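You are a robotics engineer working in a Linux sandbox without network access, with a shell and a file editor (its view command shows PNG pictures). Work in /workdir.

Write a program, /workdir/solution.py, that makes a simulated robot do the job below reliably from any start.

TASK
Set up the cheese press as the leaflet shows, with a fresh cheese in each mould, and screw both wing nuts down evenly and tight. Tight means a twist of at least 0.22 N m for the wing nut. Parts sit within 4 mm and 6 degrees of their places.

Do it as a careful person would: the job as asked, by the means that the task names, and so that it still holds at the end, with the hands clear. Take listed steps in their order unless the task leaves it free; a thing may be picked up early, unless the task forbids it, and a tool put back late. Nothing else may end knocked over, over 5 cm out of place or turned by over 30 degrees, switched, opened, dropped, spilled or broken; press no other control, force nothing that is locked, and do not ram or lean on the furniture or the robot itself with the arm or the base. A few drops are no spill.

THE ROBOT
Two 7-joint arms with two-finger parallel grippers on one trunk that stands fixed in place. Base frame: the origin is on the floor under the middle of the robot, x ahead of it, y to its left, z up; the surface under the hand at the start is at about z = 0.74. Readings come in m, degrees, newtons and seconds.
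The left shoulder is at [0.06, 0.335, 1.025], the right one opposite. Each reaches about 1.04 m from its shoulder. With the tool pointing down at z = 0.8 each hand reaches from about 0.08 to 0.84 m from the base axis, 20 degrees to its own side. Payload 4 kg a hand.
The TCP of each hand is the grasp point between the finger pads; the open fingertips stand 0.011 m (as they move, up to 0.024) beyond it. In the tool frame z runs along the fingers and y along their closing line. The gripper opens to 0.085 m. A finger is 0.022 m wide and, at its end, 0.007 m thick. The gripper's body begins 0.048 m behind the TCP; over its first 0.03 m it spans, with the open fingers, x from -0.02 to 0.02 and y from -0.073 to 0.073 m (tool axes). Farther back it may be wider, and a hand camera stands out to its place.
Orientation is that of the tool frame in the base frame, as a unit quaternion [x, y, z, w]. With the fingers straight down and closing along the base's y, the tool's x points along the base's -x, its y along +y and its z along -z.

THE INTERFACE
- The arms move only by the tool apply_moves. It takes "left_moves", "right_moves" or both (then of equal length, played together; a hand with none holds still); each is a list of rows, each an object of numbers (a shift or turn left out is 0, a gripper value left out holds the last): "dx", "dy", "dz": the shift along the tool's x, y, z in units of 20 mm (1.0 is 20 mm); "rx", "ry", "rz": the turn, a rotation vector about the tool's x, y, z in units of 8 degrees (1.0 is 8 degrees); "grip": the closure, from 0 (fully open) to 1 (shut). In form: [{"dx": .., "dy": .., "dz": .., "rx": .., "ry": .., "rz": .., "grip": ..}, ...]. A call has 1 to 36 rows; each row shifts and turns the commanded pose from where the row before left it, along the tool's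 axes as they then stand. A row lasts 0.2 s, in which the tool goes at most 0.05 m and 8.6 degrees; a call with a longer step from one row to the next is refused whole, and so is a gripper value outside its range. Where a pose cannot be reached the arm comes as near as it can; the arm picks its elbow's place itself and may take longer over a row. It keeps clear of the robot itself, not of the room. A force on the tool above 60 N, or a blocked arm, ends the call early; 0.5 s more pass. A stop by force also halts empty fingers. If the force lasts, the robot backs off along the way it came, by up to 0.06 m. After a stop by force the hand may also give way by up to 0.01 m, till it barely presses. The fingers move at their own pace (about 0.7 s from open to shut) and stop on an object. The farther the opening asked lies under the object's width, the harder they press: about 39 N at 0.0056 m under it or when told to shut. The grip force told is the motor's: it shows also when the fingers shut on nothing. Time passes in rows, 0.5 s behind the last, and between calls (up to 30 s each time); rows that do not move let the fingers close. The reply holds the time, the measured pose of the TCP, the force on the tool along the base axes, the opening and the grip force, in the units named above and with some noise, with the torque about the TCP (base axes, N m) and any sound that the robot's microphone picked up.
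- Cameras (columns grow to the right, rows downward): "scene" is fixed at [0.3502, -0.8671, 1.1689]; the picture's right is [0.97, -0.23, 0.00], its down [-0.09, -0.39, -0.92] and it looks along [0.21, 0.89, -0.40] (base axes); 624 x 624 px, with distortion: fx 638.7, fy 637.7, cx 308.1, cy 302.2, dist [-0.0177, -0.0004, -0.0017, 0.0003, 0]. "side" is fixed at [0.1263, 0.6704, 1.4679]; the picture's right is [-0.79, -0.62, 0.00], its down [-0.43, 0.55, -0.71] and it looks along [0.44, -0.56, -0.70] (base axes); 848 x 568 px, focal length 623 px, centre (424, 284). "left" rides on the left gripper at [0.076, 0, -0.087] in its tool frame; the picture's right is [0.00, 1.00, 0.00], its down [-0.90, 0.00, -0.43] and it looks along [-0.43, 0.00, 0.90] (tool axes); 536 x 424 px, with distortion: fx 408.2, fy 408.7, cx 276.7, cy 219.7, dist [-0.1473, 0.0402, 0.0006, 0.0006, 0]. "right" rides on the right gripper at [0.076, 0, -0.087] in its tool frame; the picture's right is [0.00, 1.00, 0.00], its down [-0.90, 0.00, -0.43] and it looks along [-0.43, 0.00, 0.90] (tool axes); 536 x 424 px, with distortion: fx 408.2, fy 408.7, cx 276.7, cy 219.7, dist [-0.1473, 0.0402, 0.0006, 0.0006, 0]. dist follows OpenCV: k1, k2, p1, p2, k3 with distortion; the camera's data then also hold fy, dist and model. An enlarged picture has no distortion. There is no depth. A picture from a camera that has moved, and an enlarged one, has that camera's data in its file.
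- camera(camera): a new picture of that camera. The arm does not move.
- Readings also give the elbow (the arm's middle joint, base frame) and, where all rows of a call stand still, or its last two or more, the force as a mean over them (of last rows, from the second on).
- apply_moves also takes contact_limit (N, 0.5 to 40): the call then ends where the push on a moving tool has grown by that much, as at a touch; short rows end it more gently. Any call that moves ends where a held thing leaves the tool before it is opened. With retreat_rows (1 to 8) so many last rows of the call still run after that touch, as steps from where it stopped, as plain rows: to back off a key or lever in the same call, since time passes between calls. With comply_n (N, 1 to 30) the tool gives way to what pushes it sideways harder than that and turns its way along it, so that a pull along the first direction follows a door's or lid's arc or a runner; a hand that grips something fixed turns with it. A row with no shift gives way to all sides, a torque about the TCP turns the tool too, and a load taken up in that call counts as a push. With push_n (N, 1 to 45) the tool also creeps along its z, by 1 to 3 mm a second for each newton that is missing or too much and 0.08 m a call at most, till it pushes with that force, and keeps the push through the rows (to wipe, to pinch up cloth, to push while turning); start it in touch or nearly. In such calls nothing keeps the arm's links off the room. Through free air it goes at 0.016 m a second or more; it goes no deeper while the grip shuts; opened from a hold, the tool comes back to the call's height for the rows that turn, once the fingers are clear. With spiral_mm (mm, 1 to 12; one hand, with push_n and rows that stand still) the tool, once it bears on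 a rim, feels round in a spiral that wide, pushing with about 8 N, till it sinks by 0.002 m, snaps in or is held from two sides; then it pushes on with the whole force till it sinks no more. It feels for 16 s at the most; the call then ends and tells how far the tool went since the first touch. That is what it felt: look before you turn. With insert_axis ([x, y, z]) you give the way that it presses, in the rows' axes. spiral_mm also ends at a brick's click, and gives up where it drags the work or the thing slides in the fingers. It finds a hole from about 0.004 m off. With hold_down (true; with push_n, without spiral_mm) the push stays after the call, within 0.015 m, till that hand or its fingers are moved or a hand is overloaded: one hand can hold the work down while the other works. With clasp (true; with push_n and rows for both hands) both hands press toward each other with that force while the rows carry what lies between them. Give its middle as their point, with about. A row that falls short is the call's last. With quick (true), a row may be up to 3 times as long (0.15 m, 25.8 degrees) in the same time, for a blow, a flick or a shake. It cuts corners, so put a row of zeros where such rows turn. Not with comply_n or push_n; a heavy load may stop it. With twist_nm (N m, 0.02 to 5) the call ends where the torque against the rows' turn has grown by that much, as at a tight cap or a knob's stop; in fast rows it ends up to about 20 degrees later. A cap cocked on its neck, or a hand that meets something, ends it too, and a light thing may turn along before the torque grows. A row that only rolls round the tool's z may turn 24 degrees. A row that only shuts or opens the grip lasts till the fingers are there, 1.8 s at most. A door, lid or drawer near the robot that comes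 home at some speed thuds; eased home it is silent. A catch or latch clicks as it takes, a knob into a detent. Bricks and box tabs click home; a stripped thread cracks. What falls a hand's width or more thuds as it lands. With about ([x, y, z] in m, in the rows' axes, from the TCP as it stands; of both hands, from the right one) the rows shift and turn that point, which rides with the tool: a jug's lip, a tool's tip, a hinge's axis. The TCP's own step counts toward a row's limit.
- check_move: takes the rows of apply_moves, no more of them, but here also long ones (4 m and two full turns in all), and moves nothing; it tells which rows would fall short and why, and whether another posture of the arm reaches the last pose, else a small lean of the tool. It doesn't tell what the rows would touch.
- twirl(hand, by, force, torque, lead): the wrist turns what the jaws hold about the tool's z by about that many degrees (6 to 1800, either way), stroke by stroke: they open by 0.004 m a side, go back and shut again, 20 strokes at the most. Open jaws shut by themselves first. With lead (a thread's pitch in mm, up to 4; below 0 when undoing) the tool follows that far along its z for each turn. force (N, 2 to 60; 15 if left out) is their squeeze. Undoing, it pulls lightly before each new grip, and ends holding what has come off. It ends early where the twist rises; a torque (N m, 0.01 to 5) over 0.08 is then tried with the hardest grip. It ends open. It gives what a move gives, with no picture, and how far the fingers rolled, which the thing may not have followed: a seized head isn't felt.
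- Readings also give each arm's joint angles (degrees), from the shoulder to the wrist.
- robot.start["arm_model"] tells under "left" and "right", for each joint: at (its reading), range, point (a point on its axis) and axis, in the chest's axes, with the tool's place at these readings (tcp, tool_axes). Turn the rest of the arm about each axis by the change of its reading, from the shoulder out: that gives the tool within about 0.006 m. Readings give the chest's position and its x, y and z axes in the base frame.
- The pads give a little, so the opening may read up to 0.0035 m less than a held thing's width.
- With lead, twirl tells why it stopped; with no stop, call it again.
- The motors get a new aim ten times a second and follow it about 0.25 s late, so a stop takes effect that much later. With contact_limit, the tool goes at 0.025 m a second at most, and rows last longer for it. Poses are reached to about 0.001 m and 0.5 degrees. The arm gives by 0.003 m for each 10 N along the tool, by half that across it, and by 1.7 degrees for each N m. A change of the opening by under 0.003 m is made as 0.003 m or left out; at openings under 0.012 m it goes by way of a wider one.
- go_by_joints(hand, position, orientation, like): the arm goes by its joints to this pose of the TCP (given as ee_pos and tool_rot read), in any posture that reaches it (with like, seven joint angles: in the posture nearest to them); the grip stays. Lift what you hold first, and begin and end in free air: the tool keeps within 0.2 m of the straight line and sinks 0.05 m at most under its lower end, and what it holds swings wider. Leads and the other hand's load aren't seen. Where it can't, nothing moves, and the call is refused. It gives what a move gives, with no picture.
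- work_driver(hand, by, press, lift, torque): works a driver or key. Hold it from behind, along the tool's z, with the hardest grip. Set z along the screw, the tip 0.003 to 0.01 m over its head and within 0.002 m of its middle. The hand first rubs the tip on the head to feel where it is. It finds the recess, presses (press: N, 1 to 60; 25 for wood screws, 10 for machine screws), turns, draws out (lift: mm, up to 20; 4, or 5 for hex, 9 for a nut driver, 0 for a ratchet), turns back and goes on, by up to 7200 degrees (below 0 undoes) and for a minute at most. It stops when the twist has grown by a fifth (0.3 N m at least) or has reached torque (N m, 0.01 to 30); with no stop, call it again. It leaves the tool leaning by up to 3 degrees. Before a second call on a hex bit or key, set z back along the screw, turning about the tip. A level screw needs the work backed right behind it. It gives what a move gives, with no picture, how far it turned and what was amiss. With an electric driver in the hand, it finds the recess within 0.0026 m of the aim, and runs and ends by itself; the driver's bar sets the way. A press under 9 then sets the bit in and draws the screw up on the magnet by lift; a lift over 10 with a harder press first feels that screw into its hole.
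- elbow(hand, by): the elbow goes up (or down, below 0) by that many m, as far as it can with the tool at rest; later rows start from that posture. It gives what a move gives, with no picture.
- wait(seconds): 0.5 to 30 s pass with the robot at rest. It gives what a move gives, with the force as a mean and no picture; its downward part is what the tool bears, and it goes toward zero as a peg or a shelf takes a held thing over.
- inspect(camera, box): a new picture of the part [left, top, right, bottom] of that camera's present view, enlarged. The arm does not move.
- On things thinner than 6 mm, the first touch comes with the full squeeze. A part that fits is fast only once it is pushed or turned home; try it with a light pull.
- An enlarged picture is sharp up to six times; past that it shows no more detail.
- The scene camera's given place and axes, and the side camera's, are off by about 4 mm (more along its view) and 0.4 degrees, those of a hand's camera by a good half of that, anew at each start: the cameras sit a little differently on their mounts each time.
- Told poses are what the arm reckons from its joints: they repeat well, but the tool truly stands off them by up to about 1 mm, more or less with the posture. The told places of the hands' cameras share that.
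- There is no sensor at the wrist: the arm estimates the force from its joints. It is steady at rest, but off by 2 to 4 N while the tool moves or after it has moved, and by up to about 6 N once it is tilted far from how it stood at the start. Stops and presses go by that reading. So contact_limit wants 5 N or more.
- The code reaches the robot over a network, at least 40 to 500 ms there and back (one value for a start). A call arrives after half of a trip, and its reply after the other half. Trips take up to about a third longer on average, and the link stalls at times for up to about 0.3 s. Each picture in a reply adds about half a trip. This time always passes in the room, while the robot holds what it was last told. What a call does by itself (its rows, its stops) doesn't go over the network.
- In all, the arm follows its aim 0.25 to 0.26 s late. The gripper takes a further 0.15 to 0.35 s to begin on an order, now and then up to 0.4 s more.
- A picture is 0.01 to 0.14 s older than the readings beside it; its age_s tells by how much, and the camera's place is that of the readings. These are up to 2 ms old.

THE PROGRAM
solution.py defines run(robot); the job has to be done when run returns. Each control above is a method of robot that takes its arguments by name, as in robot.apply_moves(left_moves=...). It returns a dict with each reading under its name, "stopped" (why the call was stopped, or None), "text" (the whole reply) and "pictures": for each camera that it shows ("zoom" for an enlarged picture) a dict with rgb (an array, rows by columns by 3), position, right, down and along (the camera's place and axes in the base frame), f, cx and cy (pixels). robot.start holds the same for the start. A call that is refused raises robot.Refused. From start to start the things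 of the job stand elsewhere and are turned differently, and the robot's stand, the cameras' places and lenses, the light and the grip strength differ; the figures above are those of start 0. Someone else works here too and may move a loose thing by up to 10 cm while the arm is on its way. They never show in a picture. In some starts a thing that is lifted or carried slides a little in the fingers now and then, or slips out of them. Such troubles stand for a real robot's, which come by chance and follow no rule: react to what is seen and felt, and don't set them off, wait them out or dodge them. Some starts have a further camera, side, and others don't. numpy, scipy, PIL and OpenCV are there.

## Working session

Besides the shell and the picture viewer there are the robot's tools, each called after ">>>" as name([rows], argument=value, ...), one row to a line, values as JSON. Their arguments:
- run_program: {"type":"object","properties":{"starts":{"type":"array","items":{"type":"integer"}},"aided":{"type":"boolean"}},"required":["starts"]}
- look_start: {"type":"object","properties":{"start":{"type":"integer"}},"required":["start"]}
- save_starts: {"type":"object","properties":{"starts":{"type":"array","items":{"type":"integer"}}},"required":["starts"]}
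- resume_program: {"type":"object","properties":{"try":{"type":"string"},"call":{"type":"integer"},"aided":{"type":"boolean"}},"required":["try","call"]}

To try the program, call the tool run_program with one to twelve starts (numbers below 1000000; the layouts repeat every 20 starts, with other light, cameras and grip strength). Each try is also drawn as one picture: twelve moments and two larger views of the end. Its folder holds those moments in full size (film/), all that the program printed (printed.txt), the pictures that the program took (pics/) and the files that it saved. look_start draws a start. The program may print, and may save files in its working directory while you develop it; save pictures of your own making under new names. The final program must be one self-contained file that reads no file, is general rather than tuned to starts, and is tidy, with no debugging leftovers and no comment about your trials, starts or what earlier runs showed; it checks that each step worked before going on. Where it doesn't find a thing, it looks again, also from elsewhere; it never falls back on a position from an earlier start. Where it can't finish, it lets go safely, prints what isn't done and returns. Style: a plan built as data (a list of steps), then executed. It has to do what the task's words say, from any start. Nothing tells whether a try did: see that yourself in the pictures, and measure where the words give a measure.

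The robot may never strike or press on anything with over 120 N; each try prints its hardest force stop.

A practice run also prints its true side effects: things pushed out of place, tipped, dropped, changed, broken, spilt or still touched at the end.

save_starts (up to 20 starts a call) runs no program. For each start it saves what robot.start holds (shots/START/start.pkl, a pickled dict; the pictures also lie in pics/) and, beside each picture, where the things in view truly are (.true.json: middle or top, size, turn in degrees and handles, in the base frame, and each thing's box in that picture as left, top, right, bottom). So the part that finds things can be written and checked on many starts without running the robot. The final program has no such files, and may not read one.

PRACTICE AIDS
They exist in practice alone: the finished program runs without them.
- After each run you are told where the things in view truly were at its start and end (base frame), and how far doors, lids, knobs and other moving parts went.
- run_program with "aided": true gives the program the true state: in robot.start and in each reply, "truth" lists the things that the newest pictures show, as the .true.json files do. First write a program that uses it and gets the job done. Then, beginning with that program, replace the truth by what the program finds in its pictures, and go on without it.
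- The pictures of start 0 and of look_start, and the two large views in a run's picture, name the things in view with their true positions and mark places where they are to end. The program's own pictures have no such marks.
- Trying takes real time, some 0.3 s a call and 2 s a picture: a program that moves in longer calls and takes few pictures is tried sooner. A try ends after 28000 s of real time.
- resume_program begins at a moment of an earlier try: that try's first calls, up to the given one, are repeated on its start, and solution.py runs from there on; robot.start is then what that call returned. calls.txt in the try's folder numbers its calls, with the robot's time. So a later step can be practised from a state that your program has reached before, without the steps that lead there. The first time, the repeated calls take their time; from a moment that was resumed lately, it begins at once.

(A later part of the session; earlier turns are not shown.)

>>> run_program(starts=[24,25,28,31,34,36,20,21], aided=true)

```text
start 24: the program ran to its end; ended at 504 s after 212 calls; force stops 0; side effects: none; picture: runs/032_start24/film.png
truly, at the start (base frame, m): cheese press base middle [0.554, 0.148, 0.819], turned -91.0 degrees; whey pan middle [0.368, 0.219, 0.75], turned -94.0 degrees; draining board middle [0.353, 0.02, 0.758], turned -92.0 degrees; cheese mould middle [0.339, 0.42, 0.765], turned 32.0 degrees; fresh cheese middle [0.646, 0.488, 0.762], turned 122.0 degrees; follower middle [0.648, 0.384, 0.755], turned 67.0 degrees; pusher block middle [0.344, -0.165, 0.755], turned -163.0 degrees; washer middle [0.505, -0.076, 0.759], turned -75.0 degrees; cheese mould middle [0.47, 0.488, 0.765], turned 74.0 degrees; fresh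 cheese middle [0.557, 0.524, 0.762], turned 154.0 degrees; follower middle [0.456, 0.376, 0.755], turned -20.0 degrees; pusher block middle [0.509, -0.233, 0.755], turned -22.0 degrees; washer middle [0.518, -0.125, 0.759], turned -75.0 degrees; crossbar middle [0.625, -0.226, 0.75], turned -104.0 degrees; wing nut middle [0.42, -0.13, 0.749], turned -26.0 degrees; wing nut middle [0.364, -0.288, 0.749], turned -90.0 degrees
truly, at the end (base frame, m): cheese press base middle [0.554, 0.148, 0.819], turned -91.0 degrees; whey pan middle [0.555, 0.146, 0.776], turned -90.0 degrees; draining board middle [0.556, 0.147, 0.788], turned -91.0 degrees; cheese mould middle [0.557, 0.193, 0.803], turned -43.0 degrees; fresh cheese middle [0.556, 0.101, 0.8], turned 77.0 degrees; follower middle [0.697, 0.177, 0.756], turned 37.0 degrees; pusher block middle [0.344, -0.165, 0.755], turned -163.0 degrees; washer middle [0.505, -0.076, 0.759], turned -75.0 degrees; cheese mould middle [0.556, 0.1, 0.803], turned 13.0 degrees; fresh cheese middle [0.558, 0.193, 0.8], turned 134.0 degrees; follower middle [0.556, 0.101, 0.837], turned -65.0 degrees; pusher block middle [0.509, -0.233, 0.755], turned -22.0 degrees; washer middle [0.518, -0.125, 0.759], turned -75.0 degrees; crossbar middle [0.625, -0.226, 0.75], turned -104.0 degrees; wing nut middle [0.42, -0.13, 0.749], turned -26.0 degrees; wing nut middle [0.364, -0.288, 0.749], turned -90.0 degrees
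fit the draining board: the draining board slipped out of the fingers
fit the left cheese: the cheese slipped out of the fingers
fit the left follower: the follower slipped out of the fingers
Giving up: no hand can get at the follower. Not done: fit the left follower; fit the right pusher block; fit the left pusher block; fit the crossbar; fit the right washer; fit the left washer; fit the right wing nut; fit the left wing nut; run the right wing nut down; run the left wing nut down; draw both nuts snug; tighten both nuts; take the hands away

start 25: the program ran to its end; ended at 809 s after 312 calls; force stops 0; side effects: none; picture: runs/032_start25/film.png
truly, at the start (base frame, m): cheese press base middle [0.558, -0.028, 0.819], turned -92.0 degrees; whey pan middle [0.388, 0.141, 0.75], turned -89.0 degrees; draining board middle [0.383, -0.116, 0.758], turned -75.0 degrees; cheese mould middle [0.548, 0.17, 0.765], turned 96.0 degrees; fresh cheese middle [0.64, 0.201, 0.762], turned 85.0 degrees; follower middle [0.433, 0.382, 0.755], turned -46.0 degrees; pusher block middle [0.398, -0.398, 0.755], turned -44.0 degrees; washer middle [0.409, -0.257, 0.759], turned -105.0 degrees; cheese mould middle [0.347, 0.289, 0.765], turned -84.0 degrees; fresh cheese middle [0.506, 0.279, 0.762], turned 66.0 degrees; follower middle [0.594, 0.352, 0.755], turned 125.0 degrees; pusher block middle [0.513, -0.327, 0.755], turned 165.0 degrees; washer middle [0.396, -0.305, 0.759], turned -105.0 degrees; crossbar middle [0.653, -0.361, 0.75], turned 56.0 degrees; wing nut middle [0.316, -0.292, 0.749], turned -77.0 degrees; wing nut middle [0.359, -0.489, 0.749], turned 80.0 degrees
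truly, at the end (base frame, m): cheese press base middle [0.558, -0.028, 0.819], turned -92.0 degrees; whey pan middle [0.557, -0.03, 0.776], turned -93.0 degrees; draining board middle [0.555, -0.031, 0.788], turned -93.0 degrees; cheese mould middle [0.552, -0.076, 0.803], turned -25.0 degrees; fresh cheese middle [0.552, -0.076, 0.8], turned 78.0 degrees; follower middle [0.423, 0.346, 0.756], turned -43.0 degrees; pusher block middle [0.398, -0.398, 0.755], turned -44.0 degrees; washer middle [0.409, -0.257, 0.759], turned -105.0 degrees; cheese mould middle [0.558, 0.016, 0.803], turned -130.0 degrees; fresh cheese middle [0.559, 0.016, 0.8], turned 163.0 degrees; follower middle [0.551, -0.076, 0.837], turned 91.0 degrees; pusher block middle [0.513, -0.327, 0.755], turned 165.0 degrees; washer middle [0.396, -0.305, 0.759], turned -105.0 degrees; crossbar middle [0.653, -0.361, 0.75], turned 56.0 degrees; wing nut middle [0.316, -0.292, 0.749], turned -77.0 degrees; wing nut middle [0.359, -0.489, 0.749], turned 80.0 degrees
fit the right cheese: the cheese slipped out of the fingers
fit the left cheese: the cheese slipped out of the fingers
fit the left cheese: the fingers shut to 59.1 mm on the cheese
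fit the left cheese: the fingers shut to 59.1 mm on the cheese
fit the left cheese: the fingers shut to 59.6 mm on the cheese
fit the left cheese: the fingers shut to 59.6 mm on the cheese
fit the left cheese: the fingers shut to 59.6 mm on the cheese
fit the left cheese: the cheese is not where it was
fit the right follower: the follower slipped out of the fingers
fit the right follower: the follower slipped out of the fingers
fit the right follower: the follower is not where it was
fit the left follower: the follower slipped out of the fingers
Giving up: no hand can get at the follower. Not done: fit the left follower; fit the right pusher block; fit the left pusher block; fit the crossbar; fit the right washer; fit the left washer; fit the right wing nut; fit the left wing nut; run the right wing nut down; run the left wing nut down; draw both nuts snug; tighten both nuts; take the hands away

start 28: the program ran to its end; ended at 827 s after 276 calls; force stops 0; side effects: none; picture: runs/032_start28/film.png
truly, at the start (base frame, m): cheese press base middle [0.566, -0.047, 0.819], turned -91.0 degrees; whey pan middle [0.389, 0.075, 0.75], turned -88.0 degrees; draining board middle [0.417, -0.142, 0.758], turned -97.0 degrees; cheese mould middle [0.471, 0.374, 0.765], turned 168.0 degrees; fresh cheese middle [0.571, 0.375, 0.762], turned 151.0 degrees; follower middle [0.699, 0.075, 0.755], turned -3.0 degrees; pusher block middle [0.463, -0.321, 0.755], turned 146.0 degrees; washer middle [0.581, -0.259, 0.759], turned -103.0 degrees; cheese mould middle [0.376, 0.347, 0.765], turned -1.0 degrees; fresh cheese middle [0.471, 0.273, 0.762], turned -169.0 degrees; follower middle [0.59, 0.227, 0.755], turned 84.0 degrees; pusher block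 middle [0.745, -0.363, 0.755], turned -29.0 degrees; washer middle [0.57, -0.307, 0.759], turned -103.0 degrees; crossbar middle [0.695, -0.139, 0.75], turned 81.0 degrees; wing nut middle [0.373, -0.282, 0.749], turned 42.0 degrees; wing nut middle [0.376, -0.446, 0.749], turned 14.0 degrees
truly, at the end (base frame, m): 
fit the left mould: the mould slipped out of the fingers
fit the left mould: the mould is not where it was
fit the left cheese: the cheese slipped out of the fingers
fit the right follower: the follower slipped out of the fingers
fit the left follower: the follower slipped out of the fingers
fit the right pusher block: the pusher block slipped out of the fingers
fit the right pusher block: the pusher block slipped out of the fingers
Giving up: no hand can get at the pusher block. Not done: fit the right pusher block; fit the left pusher block; fit the crossbar; fit the right washer; fit the left washer; fit the right wing nut; fit the left wing nut; run the right wing nut down; run the left wing nut down; draw both nuts snug; tighten both nuts; take the hands away

start 31: the program ran to its end; ended at 723 s after 336 calls; force stops 0; side effects: none; picture: runs/032_start31/film.png
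truly, at the start (base frame, m): cheese press base middle [0.505, 0.063, 0.819], turned -89.0 degrees; whey pan middle [0.365, 0.159, 0.75], turned -90.0 degrees; draining board middle [0.37, -0.04, 0.758], turned -90.0 degrees; cheese mould middle [0.38, 0.329, 0.765], turned 79.0 degrees; fresh cheese middle [0.464, 0.28, 0.762], turned -160.0 degrees; follower middle [0.617, 0.263, 0.755], turned -171.0 degrees; pusher block middle [0.291, -0.075, 0.755], turned 1.0 degrees; washer middle [0.491, -0.185, 0.759], turned -99.0 degrees; cheese mould middle [0.375, 0.463, 0.765], turned 19.0 degrees; fresh cheese middle [0.497, 0.361, 0.762], turned 101.0 degrees; follower middle [0.594, 0.428, 0.755], turned -6.0 degrees; pusher block middle [0.336, -0.187, 0.755], turned 100.0 degrees; washer middle [0.483, -0.235, 0.759], turned -99.0 degrees; crossbar middle [0.762, -0.141, 0.75], turned 2.0 degrees; wing nut middle [0.537, -0.317, 0.749], turned -11.0 degrees; wing nut middle [0.416, -0.3, 0.749], turned 1.0 degrees
truly, at the end (base frame, m): cheese press base middle [0.513, 0.062, 0.819], turned -86.0 degrees; whey pan middle [0.513, 0.061, 0.776], turned -85.0 degrees; draining board middle [0.512, 0.059, 0.788], turned -86.0 degrees; cheese mould middle [0.516, 0.013, 0.803], turned 20.0 degrees; fresh cheese middle [0.515, 0.014, 0.8], turned 171.0 degrees; follower middle [0.516, 0.013, 0.837], turned 161.0 degrees; pusher block middle [0.516, 0.012, 0.849], turned 0.0 degrees; washer middle [0.521, -0.053, 0.889], turned -113.0 degrees; cheese mould middle [0.509, 0.106, 0.803], turned 51.0 degrees; fresh cheese middle [0.51, 0.106, 0.8], turned 74.0 degrees; follower middle [0.51, 0.106, 0.837], turned -33.0 degrees; pusher block middle [0.51, 0.106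, 0.849], turned 109.0 degrees; washer middle [0.521, -0.053, 0.884], turned -38.0 degrees; crossbar middle [0.502, 0.061, 0.874], turned 89.0 degrees; wing nut middle [0.537, -0.317, 0.749], turned -11.0 degrees; wing nut middle [0.416, -0.3, 0.749], turned 1.0 degrees
fit the right pusher block: the pusher block slipped out of the fingers
fit the left pusher block: the pusher block slipped out of the fingers
fit the crossbar: the crossbar slipped out of the fingers
fit the crossbar: the crossbar stays 21.5 mm above its place
fit the crossbar: the crossbar stays 8.4 mm above its place
fit the right washer: the washer does not sit in its place
fit the right washer: the washer slipped out of the fingers
fit the right washer: the washer stays 6.2 mm above its place
Giving up: no hand can get at the washer. Not done: fit the left washer; fit the right wing nut; fit the left wing nut; run the right wing nut down; run the left wing nut down; draw both nuts snug; tighten both nuts; take the hands away

start 34: the program ran to its end; ended at 680 s after 248 calls; force stops 0; side effects: cp pusher0 on the floor; cp pusher1 on the floor; picture: runs/032_start34/film.png
truly, at the start (base frame, m): cheese press base middle [0.611, -0.036, 0.819], turned -88.0 degrees; whey pan middle [0.45, 0.108, 0.75], turned -100.0 degrees; draining board middle [0.457, -0.122, 0.758], turned -86.0 degrees; cheese mould middle [0.569, 0.187, 0.765], turned 65.0 degrees; fresh cheese middle [0.57, 0.403, 0.762], turned -108.0 degrees; follower middle [0.689, 0.203, 0.755], turned 2.0 degrees; pusher block middle [0.746, -0.349, 0.755], turned -58.0 degrees; washer middle [0.57, -0.241, 0.759], turned -105.0 degrees; cheese mould middle [0.441, 0.347, 0.765], turned -56.0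 degrees; fresh cheese middle [0.536, 0.285, 0.762], turned 173.0 degrees; follower middle [0.704, 0.346, 0.755], turned 151.0 degrees; pusher block middle [0.648, -0.397, 0.755], turned 52.0 degrees; washer middle [0.557, -0.29, 0.759], turned -105.0 degrees; crossbar middle [0.743, -0.144, 0.75], turned 96.0 degrees; wing nut middle [0.455, -0.298, 0.749], turned -19.0 degrees; wing nut middle [0.821, -0.189, 0.749], turned 103.0 degrees
truly, at the end (base frame, m): cheese press base middle [0.611, -0.036, 0.819], turned -88.0 degrees; whey pan middle [0.61, -0.038, 0.776], turned -88.0 degrees; draining board middle [0.61, -0.037, 0.788], turned -87.0 degrees; cheese mould middle [0.613, -0.083, 0.803], turned 47.0 degrees; fresh cheese middle [0.61, 0.008, 0.8], turned -120.0 degrees; follower middle [0.609, 0.008, 0.837], turned -10.0 degrees; pusher block middle [0.269, -0.492, 0.024], turned -70.0 degrees; washer middle [0.573, -0.243, 0.759], turned -106.0 degrees; cheese mould middle [0.609, 0.008, 0.803], turned -112.0 degrees; fresh cheese middle [0.613, -0.083, 0.8], turned 99.0 degrees; follower middle [0.612, -0.082, 0.837], turned 80.0 degrees; pusher block middle [0.121, -0.234, 0.02], turned -101.0 degrees; washer middle [0.56, -0.291, 0.759], turned -107.0 degrees; crossbar middle [0.743, -0.144, 0.75], turned 96.0 degrees; wing nut middle [0.455, -0.298, 0.749], turned -19.0 degrees; wing nut middle [0.821, -0.189, 0.749], turned 103.0 degrees
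fit the right mould: the mould slipped out of the fingers
fit the right pusher block: the pusher block slipped out of the fingers
fit the right pusher block: the fingers shut to 43.9 mm on the pusher block
fit the right pusher block: the pusher block is not where it was
fit the right pusher block: the pusher block is not where it was
fit the right pusher block: the pusher block slipped out of the fingers
Giving up: no hand can get at the pusher block. Not done: fit the right pusher block; fit the left pusher block; fit the crossbar; fit the right washer; fit the left washer; fit the right wing nut; fit the left wing nut; run the right wing nut down; run the left wing nut down; draw both nuts snug; tighten both nuts; take the hands away

start 36: the program ran to its end; ended at 856 s after 308 calls; force stops 0; side effects: none; picture: runs/032_start36/film.png
truly, at the start (base frame, m): cheese press base middle [0.519, 0.002, 0.819], turned -95.0 degrees; whey pan middle [0.359, 0.103, 0.75], turned -89.0 degrees; draining board middle [0.37, -0.09, 0.758], turned -90.0 degrees; cheese mould middle [0.318, 0.291, 0.765], turned -81.0 degrees; fresh cheese middle [0.47, 0.414, 0.762], turned -119.0 degrees; follower middle [0.614, 0.239, 0.755], turned -121.0 degrees; pusher block middle [0.446, -0.229, 0.755], turned -144.0 degrees; washer middle [0.547, -0.22, 0.759], turned -67.0 degrees; cheese mould middle [0.366, 0.379, 0.765], turned 105.0 degrees; fresh cheese middle [0.41, 0.269, 0.762], turned -101.0 degrees; follower middle [0.589, 0.353, 0.755], turned -21.0 degrees; pusher block middle [0.459, -0.386, 0.755], turned -151.0 degrees; washer middle [0.566, -0.266, 0.759], turned -67.0 degrees; crossbar middle [0.658, -0.306, 0.75], turned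 88.0 degrees; wing nut middle [0.379, -0.456, 0.749], turned -125.0 degrees; wing nut middle [0.682, -0.126, 0.749], turned -51.0 degrees
truly, at the end (base frame, m): cheese press base middle [0.519, 0.002, 0.819], turned -95.0 degrees; whey pan middle [0.519, 0.002, 0.776], turned -95.0 degrees; draining board middle [0.519, 0.001, 0.788], turned -94.0 degrees; cheese mould middle [0.522, 0.047, 0.803], turned -84.0 degrees; fresh cheese middle [0.523, 0.047, 0.8], turned -172.0 degrees; follower middle [0.523, 0.047, 0.837], turned -121.0 degrees; pusher block middle [0.423, -0.016, 0.758], turned 35.0 degrees; washer middle [0.547, -0.22, 0.759], turned -67.0 degrees; cheese mould middle [0.516, -0.046, 0.803], turned 40.0 degrees; fresh cheese middle [0.518, -0.046, 0.8], turned -136.0 degrees; follower middle [0.517, -0.046, 0.837], turned -21.0 degrees; pusher block middle [0.517, -0.046, 0.849], turned -4.0 degrees; washer middle [0.566, -0.266, 0.759], turned -67.0 degrees; crossbar middle [0.658, -0.306, 0.75], turned 88.0 degrees; wing nut middle [0.379, -0.456, 0.749], turned -125.0 degrees; wing nut middle [0.682, -0.126, 0.749], turned -51.0 degrees
fit the whey pan: the whey pan stays 4.5 mm above its place
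fit the left mould: the mould slipped out of the fingers
fit the left cheese: the cheese slipped out of the fingers
fit the right follower: the follower slipped out of the fingers
fit the left follower: the follower stays 3.1 mm above its place
fit the left follower: the follower stays 4.1 mm above its place
fit the right pusher block: the pusher block slipped out of the fingers
fit the right pusher block: the pusher block slipped out of the fingers
Giving up: no hand can get at the pusher block. Not done: fit the left pusher block; fit the crossbar; fit the right washer; fit the left washer; fit the right wing nut; fit the left wing nut; run the right wing nut down; run the left wing nut down; draw both nuts snug; tighten both nuts; take the hands away

start 20: the program ran to its end; ended at 317 s after 118 calls; force stops 0; side effects: none; picture: runs/032_start20/film.png
truly, at the start (base frame, m): cheese press base middle [0.609, 0.029, 0.819], turned -89.0 degrees; whey pan middle [0.471, 0.118, 0.75], turned -93.0 degrees; draining board middle [0.448, -0.094, 0.758], turned -96.0 degrees; cheese mould middle [0.457, 0.278, 0.765], turned -74.0 degrees; fresh cheese middle [0.504, 0.411, 0.762], turned -9.0 degrees; follower middle [0.749, 0.202, 0.755], turned -89.0 degrees; pusher block middle [0.7, -0.249, 0.755], turned 70.0 degrees; washer middle [0.609, -0.221, 0.759], turned -87.0 degrees; cheese mould middle [0.598, 0.394, 0.765], turned -21.0 degrees; fresh cheese middle [0.583, 0.232, 0.762], turned -120.0 degrees; follower middle [0.429, 0.428, 0.755], turned 78.0 degrees; pusher block middle [0.534, -0.27, 0.755], turned -80.0 degrees; washer middle [0.611, -0.271, 0.759], turned -87.0 degrees; crossbar middle [0.751, -0.016,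 0.75], turned 90.0 degrees; wing nut middle [0.715, -0.353, 0.749], turned 65.0 degrees; wing nut middle [0.536, -0.405, 0.749], turned 165.0 degrees
truly, at the end (base frame, m): cheese press base middle [0.609, 0.029, 0.819], turned -89.0 degrees; whey pan middle [0.609, 0.029, 0.776], turned -90.0 degrees; draining board middle [0.61, 0.029, 0.788], turned -90.0 degrees; cheese mould middle [0.61, -0.017, 0.803], turned -89.0 degrees; fresh cheese middle [0.504, 0.411, 0.762], turned -9.0 degrees; follower middle [0.749, 0.202, 0.755], turned -89.0 degrees; pusher block middle [0.7, -0.249, 0.755], turned 70.0 degrees; washer middle [0.609, -0.221, 0.759], turned -87.0 degrees; cheese mould middle [0.688, 0.445, 0.77], turned 154.0 degrees; fresh cheese middle [0.583, 0.232, 0.762], turned -120.0 degrees; follower middle [0.429, 0.428, 0.755], turned 78.0 degrees; pusher block middle [0.534, -0.27, 0.755], turned -80.0 degrees; washer middle [0.611, -0.271, 0.759], turned -87.0 degrees; crossbar middle [0.751, -0.016, 0.75], turned 90.0 degrees; wing nut middle [0.715, -0.353, 0.749], turned 65.0 degrees; wing nut middle [0.536, -0.405, 0.749], turned 165.0 degrees
fit the draining board: the draining board slipped out of the fingers
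fit the right mould: the mould slipped out of the fingers
Giving up: no hand can get at the mould. Not done: fit the left mould; fit the right cheese; fit the left cheese; fit the right follower; fit the left follower; fit the right pusher block; fit the left pusher block; fit the crossbar; fit the right washer; fit the left washer; fit the right wing nut; fit the left wing nut; run the right wing nut down; run the left wing nut down; draw both nuts snug; tighten both nuts; take the hands away

start 21: the program ran to its end; ended at 769 s after 284 calls; force stops 0; side effects: none; picture: runs/032_start21/film.png
truly, at the start (base frame, m): cheese press base middle [0.53, 0.068, 0.819], turned -88.0 degrees; whey pan middle [0.386, 0.237, 0.75], turned -89.0 degrees; draining board middle [0.36, -0.175, 0.758], turned 111.0 degrees; cheese mould middle [0.535, 0.297, 0.765], turned 172.0 degrees; fresh cheese middle [0.353, 0.468, 0.762], turned -154.0 degrees; follower middle [0.622, 0.306, 0.755], turned 160.0 degrees; pusher block middle [0.348, 0.058, 0.755], turned 130.0 degrees; washer middle [0.502, -0.131, 0.759], turned -80.0 degrees; cheese mould middle [0.668, 0.486, 0.765], turned -96.0 degrees; fresh cheese middle [0.444, 0.475, 0.762], turned -6.0 degrees; follower middle [0.488, 0.384, 0.755], turned -58.0 degrees; pusher block middle [0.648, -0.148, 0.755], turned 125.0 degrees; washer middle [0.511, -0.18, 0.759], turned -80.0 degrees; crossbar middle [0.74, -0.198, 0.75], turned 78.0 degrees; wing nut middle [0.566, -0.297, 0.749], turned 13.0 degrees; wing nut middle [0.486, -0.354, 0.749], turned -54.0 degrees
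truly, at the end (base frame, m): cheese press base middle [0.53, 0.068, 0.819], turned -88.0 degrees; whey pan middle [0.531, 0.068, 0.776], turned 92.0 degrees; draining board middle [0.532, 0.069, 0.788], turned 92.0 degrees; cheese mould middle [0.533, 0.024, 0.803], turned 100.0 degrees; fresh cheese middle [0.531, 0.114, 0.8], turned -141.0 degrees; follower middle [0.533, 0.025, 0.837], turned 164.0 degrees; pusher block middle [0.533, 0.025, 0.849], turned 130.0 degrees; washer middle [0.502, -0.131, 0.759], turned -80.0 degrees; cheese mould middle [0.531, 0.115, 0.803], turned -63.0 degrees; fresh cheese middle [0.532, 0.024, 0.8], turned -4.0 degrees; follower middle [0.532, 0.116, 0.837], turned -85.0 degrees; pusher block middle [0.532, 0.116, 0.849], turned 158.0 degrees; washer middle [0.511, -0.18, 0.759], turned -80.0 degrees; crossbar middle [0.622, -0.058, 0.786], turned 159.0 degrees; wing nut middle [0.566, -0.297, 0.749], turned 13.0 degrees; wing nut middle [0.486, -0.354, 0.749], turned -54.0 degrees
fit the right mould: the mould slipped out of the fingers
fit the left cheese: the cheese slipped out of the fingers
fit the right follower: the follower slipped out of the fingers
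fit the crossbar: the crossbar slipped out of the fingers
fit the crossbar: the crossbar is not where it was
fit the crossbar: the crossbar is not where it was
fit the crossbar: the crossbar is not where it was
Giving up: no hand can get at the crossbar. Not done: fit the crossbar; fit the right washer; fit the left washer; fit the right wing nut; fit the left wing nut; run the right wing nut down; run the left wing nut down; draw both nuts snug; tighten both nuts; take the hands away
```

```bash
cd /workdir; ls; ls runs | tail -30; wc src/*.py
```

```text
# Notes (cheese press)
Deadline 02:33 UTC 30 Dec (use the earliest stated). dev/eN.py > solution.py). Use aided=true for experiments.
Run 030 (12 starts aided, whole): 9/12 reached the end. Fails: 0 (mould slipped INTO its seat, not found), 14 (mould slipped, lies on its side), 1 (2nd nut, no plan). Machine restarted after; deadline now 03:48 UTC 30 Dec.
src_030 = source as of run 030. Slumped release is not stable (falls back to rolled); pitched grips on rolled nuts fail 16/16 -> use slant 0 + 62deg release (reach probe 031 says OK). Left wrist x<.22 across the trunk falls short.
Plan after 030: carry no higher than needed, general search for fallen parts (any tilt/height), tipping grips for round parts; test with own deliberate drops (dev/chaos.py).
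dev
pics
runs
shots
solution.py
src
src_030
start0
028_start11
028_start14
028_start19
028_start2
028_start4
028_start5
028_start8
029_start2
030_start0
030_start1
030_start10
030_start11
030_start14
030_start16
030_start2
030_start3
030_start4
030_start5
030_start7
030_start8
031_start0
031_start1
032_start20
032_start21
032_start24
032_start25
032_start28
032_start31
032_start34
032_start36
  237  1176  9627 src/a_geometry.py
  189  1150  8646 src/b_parts.py
  303  1942 15909 src/c_vision.py
  256  1459 12552 src/d_arm.py
  231  1530 12396 src/e_room.py
  196  1523 11398 src/f_planner.py
  192  1259 10517 src/g_pilot.py
  320  1626 15565 src/h_job.py
 1924 11665 96610 total
```

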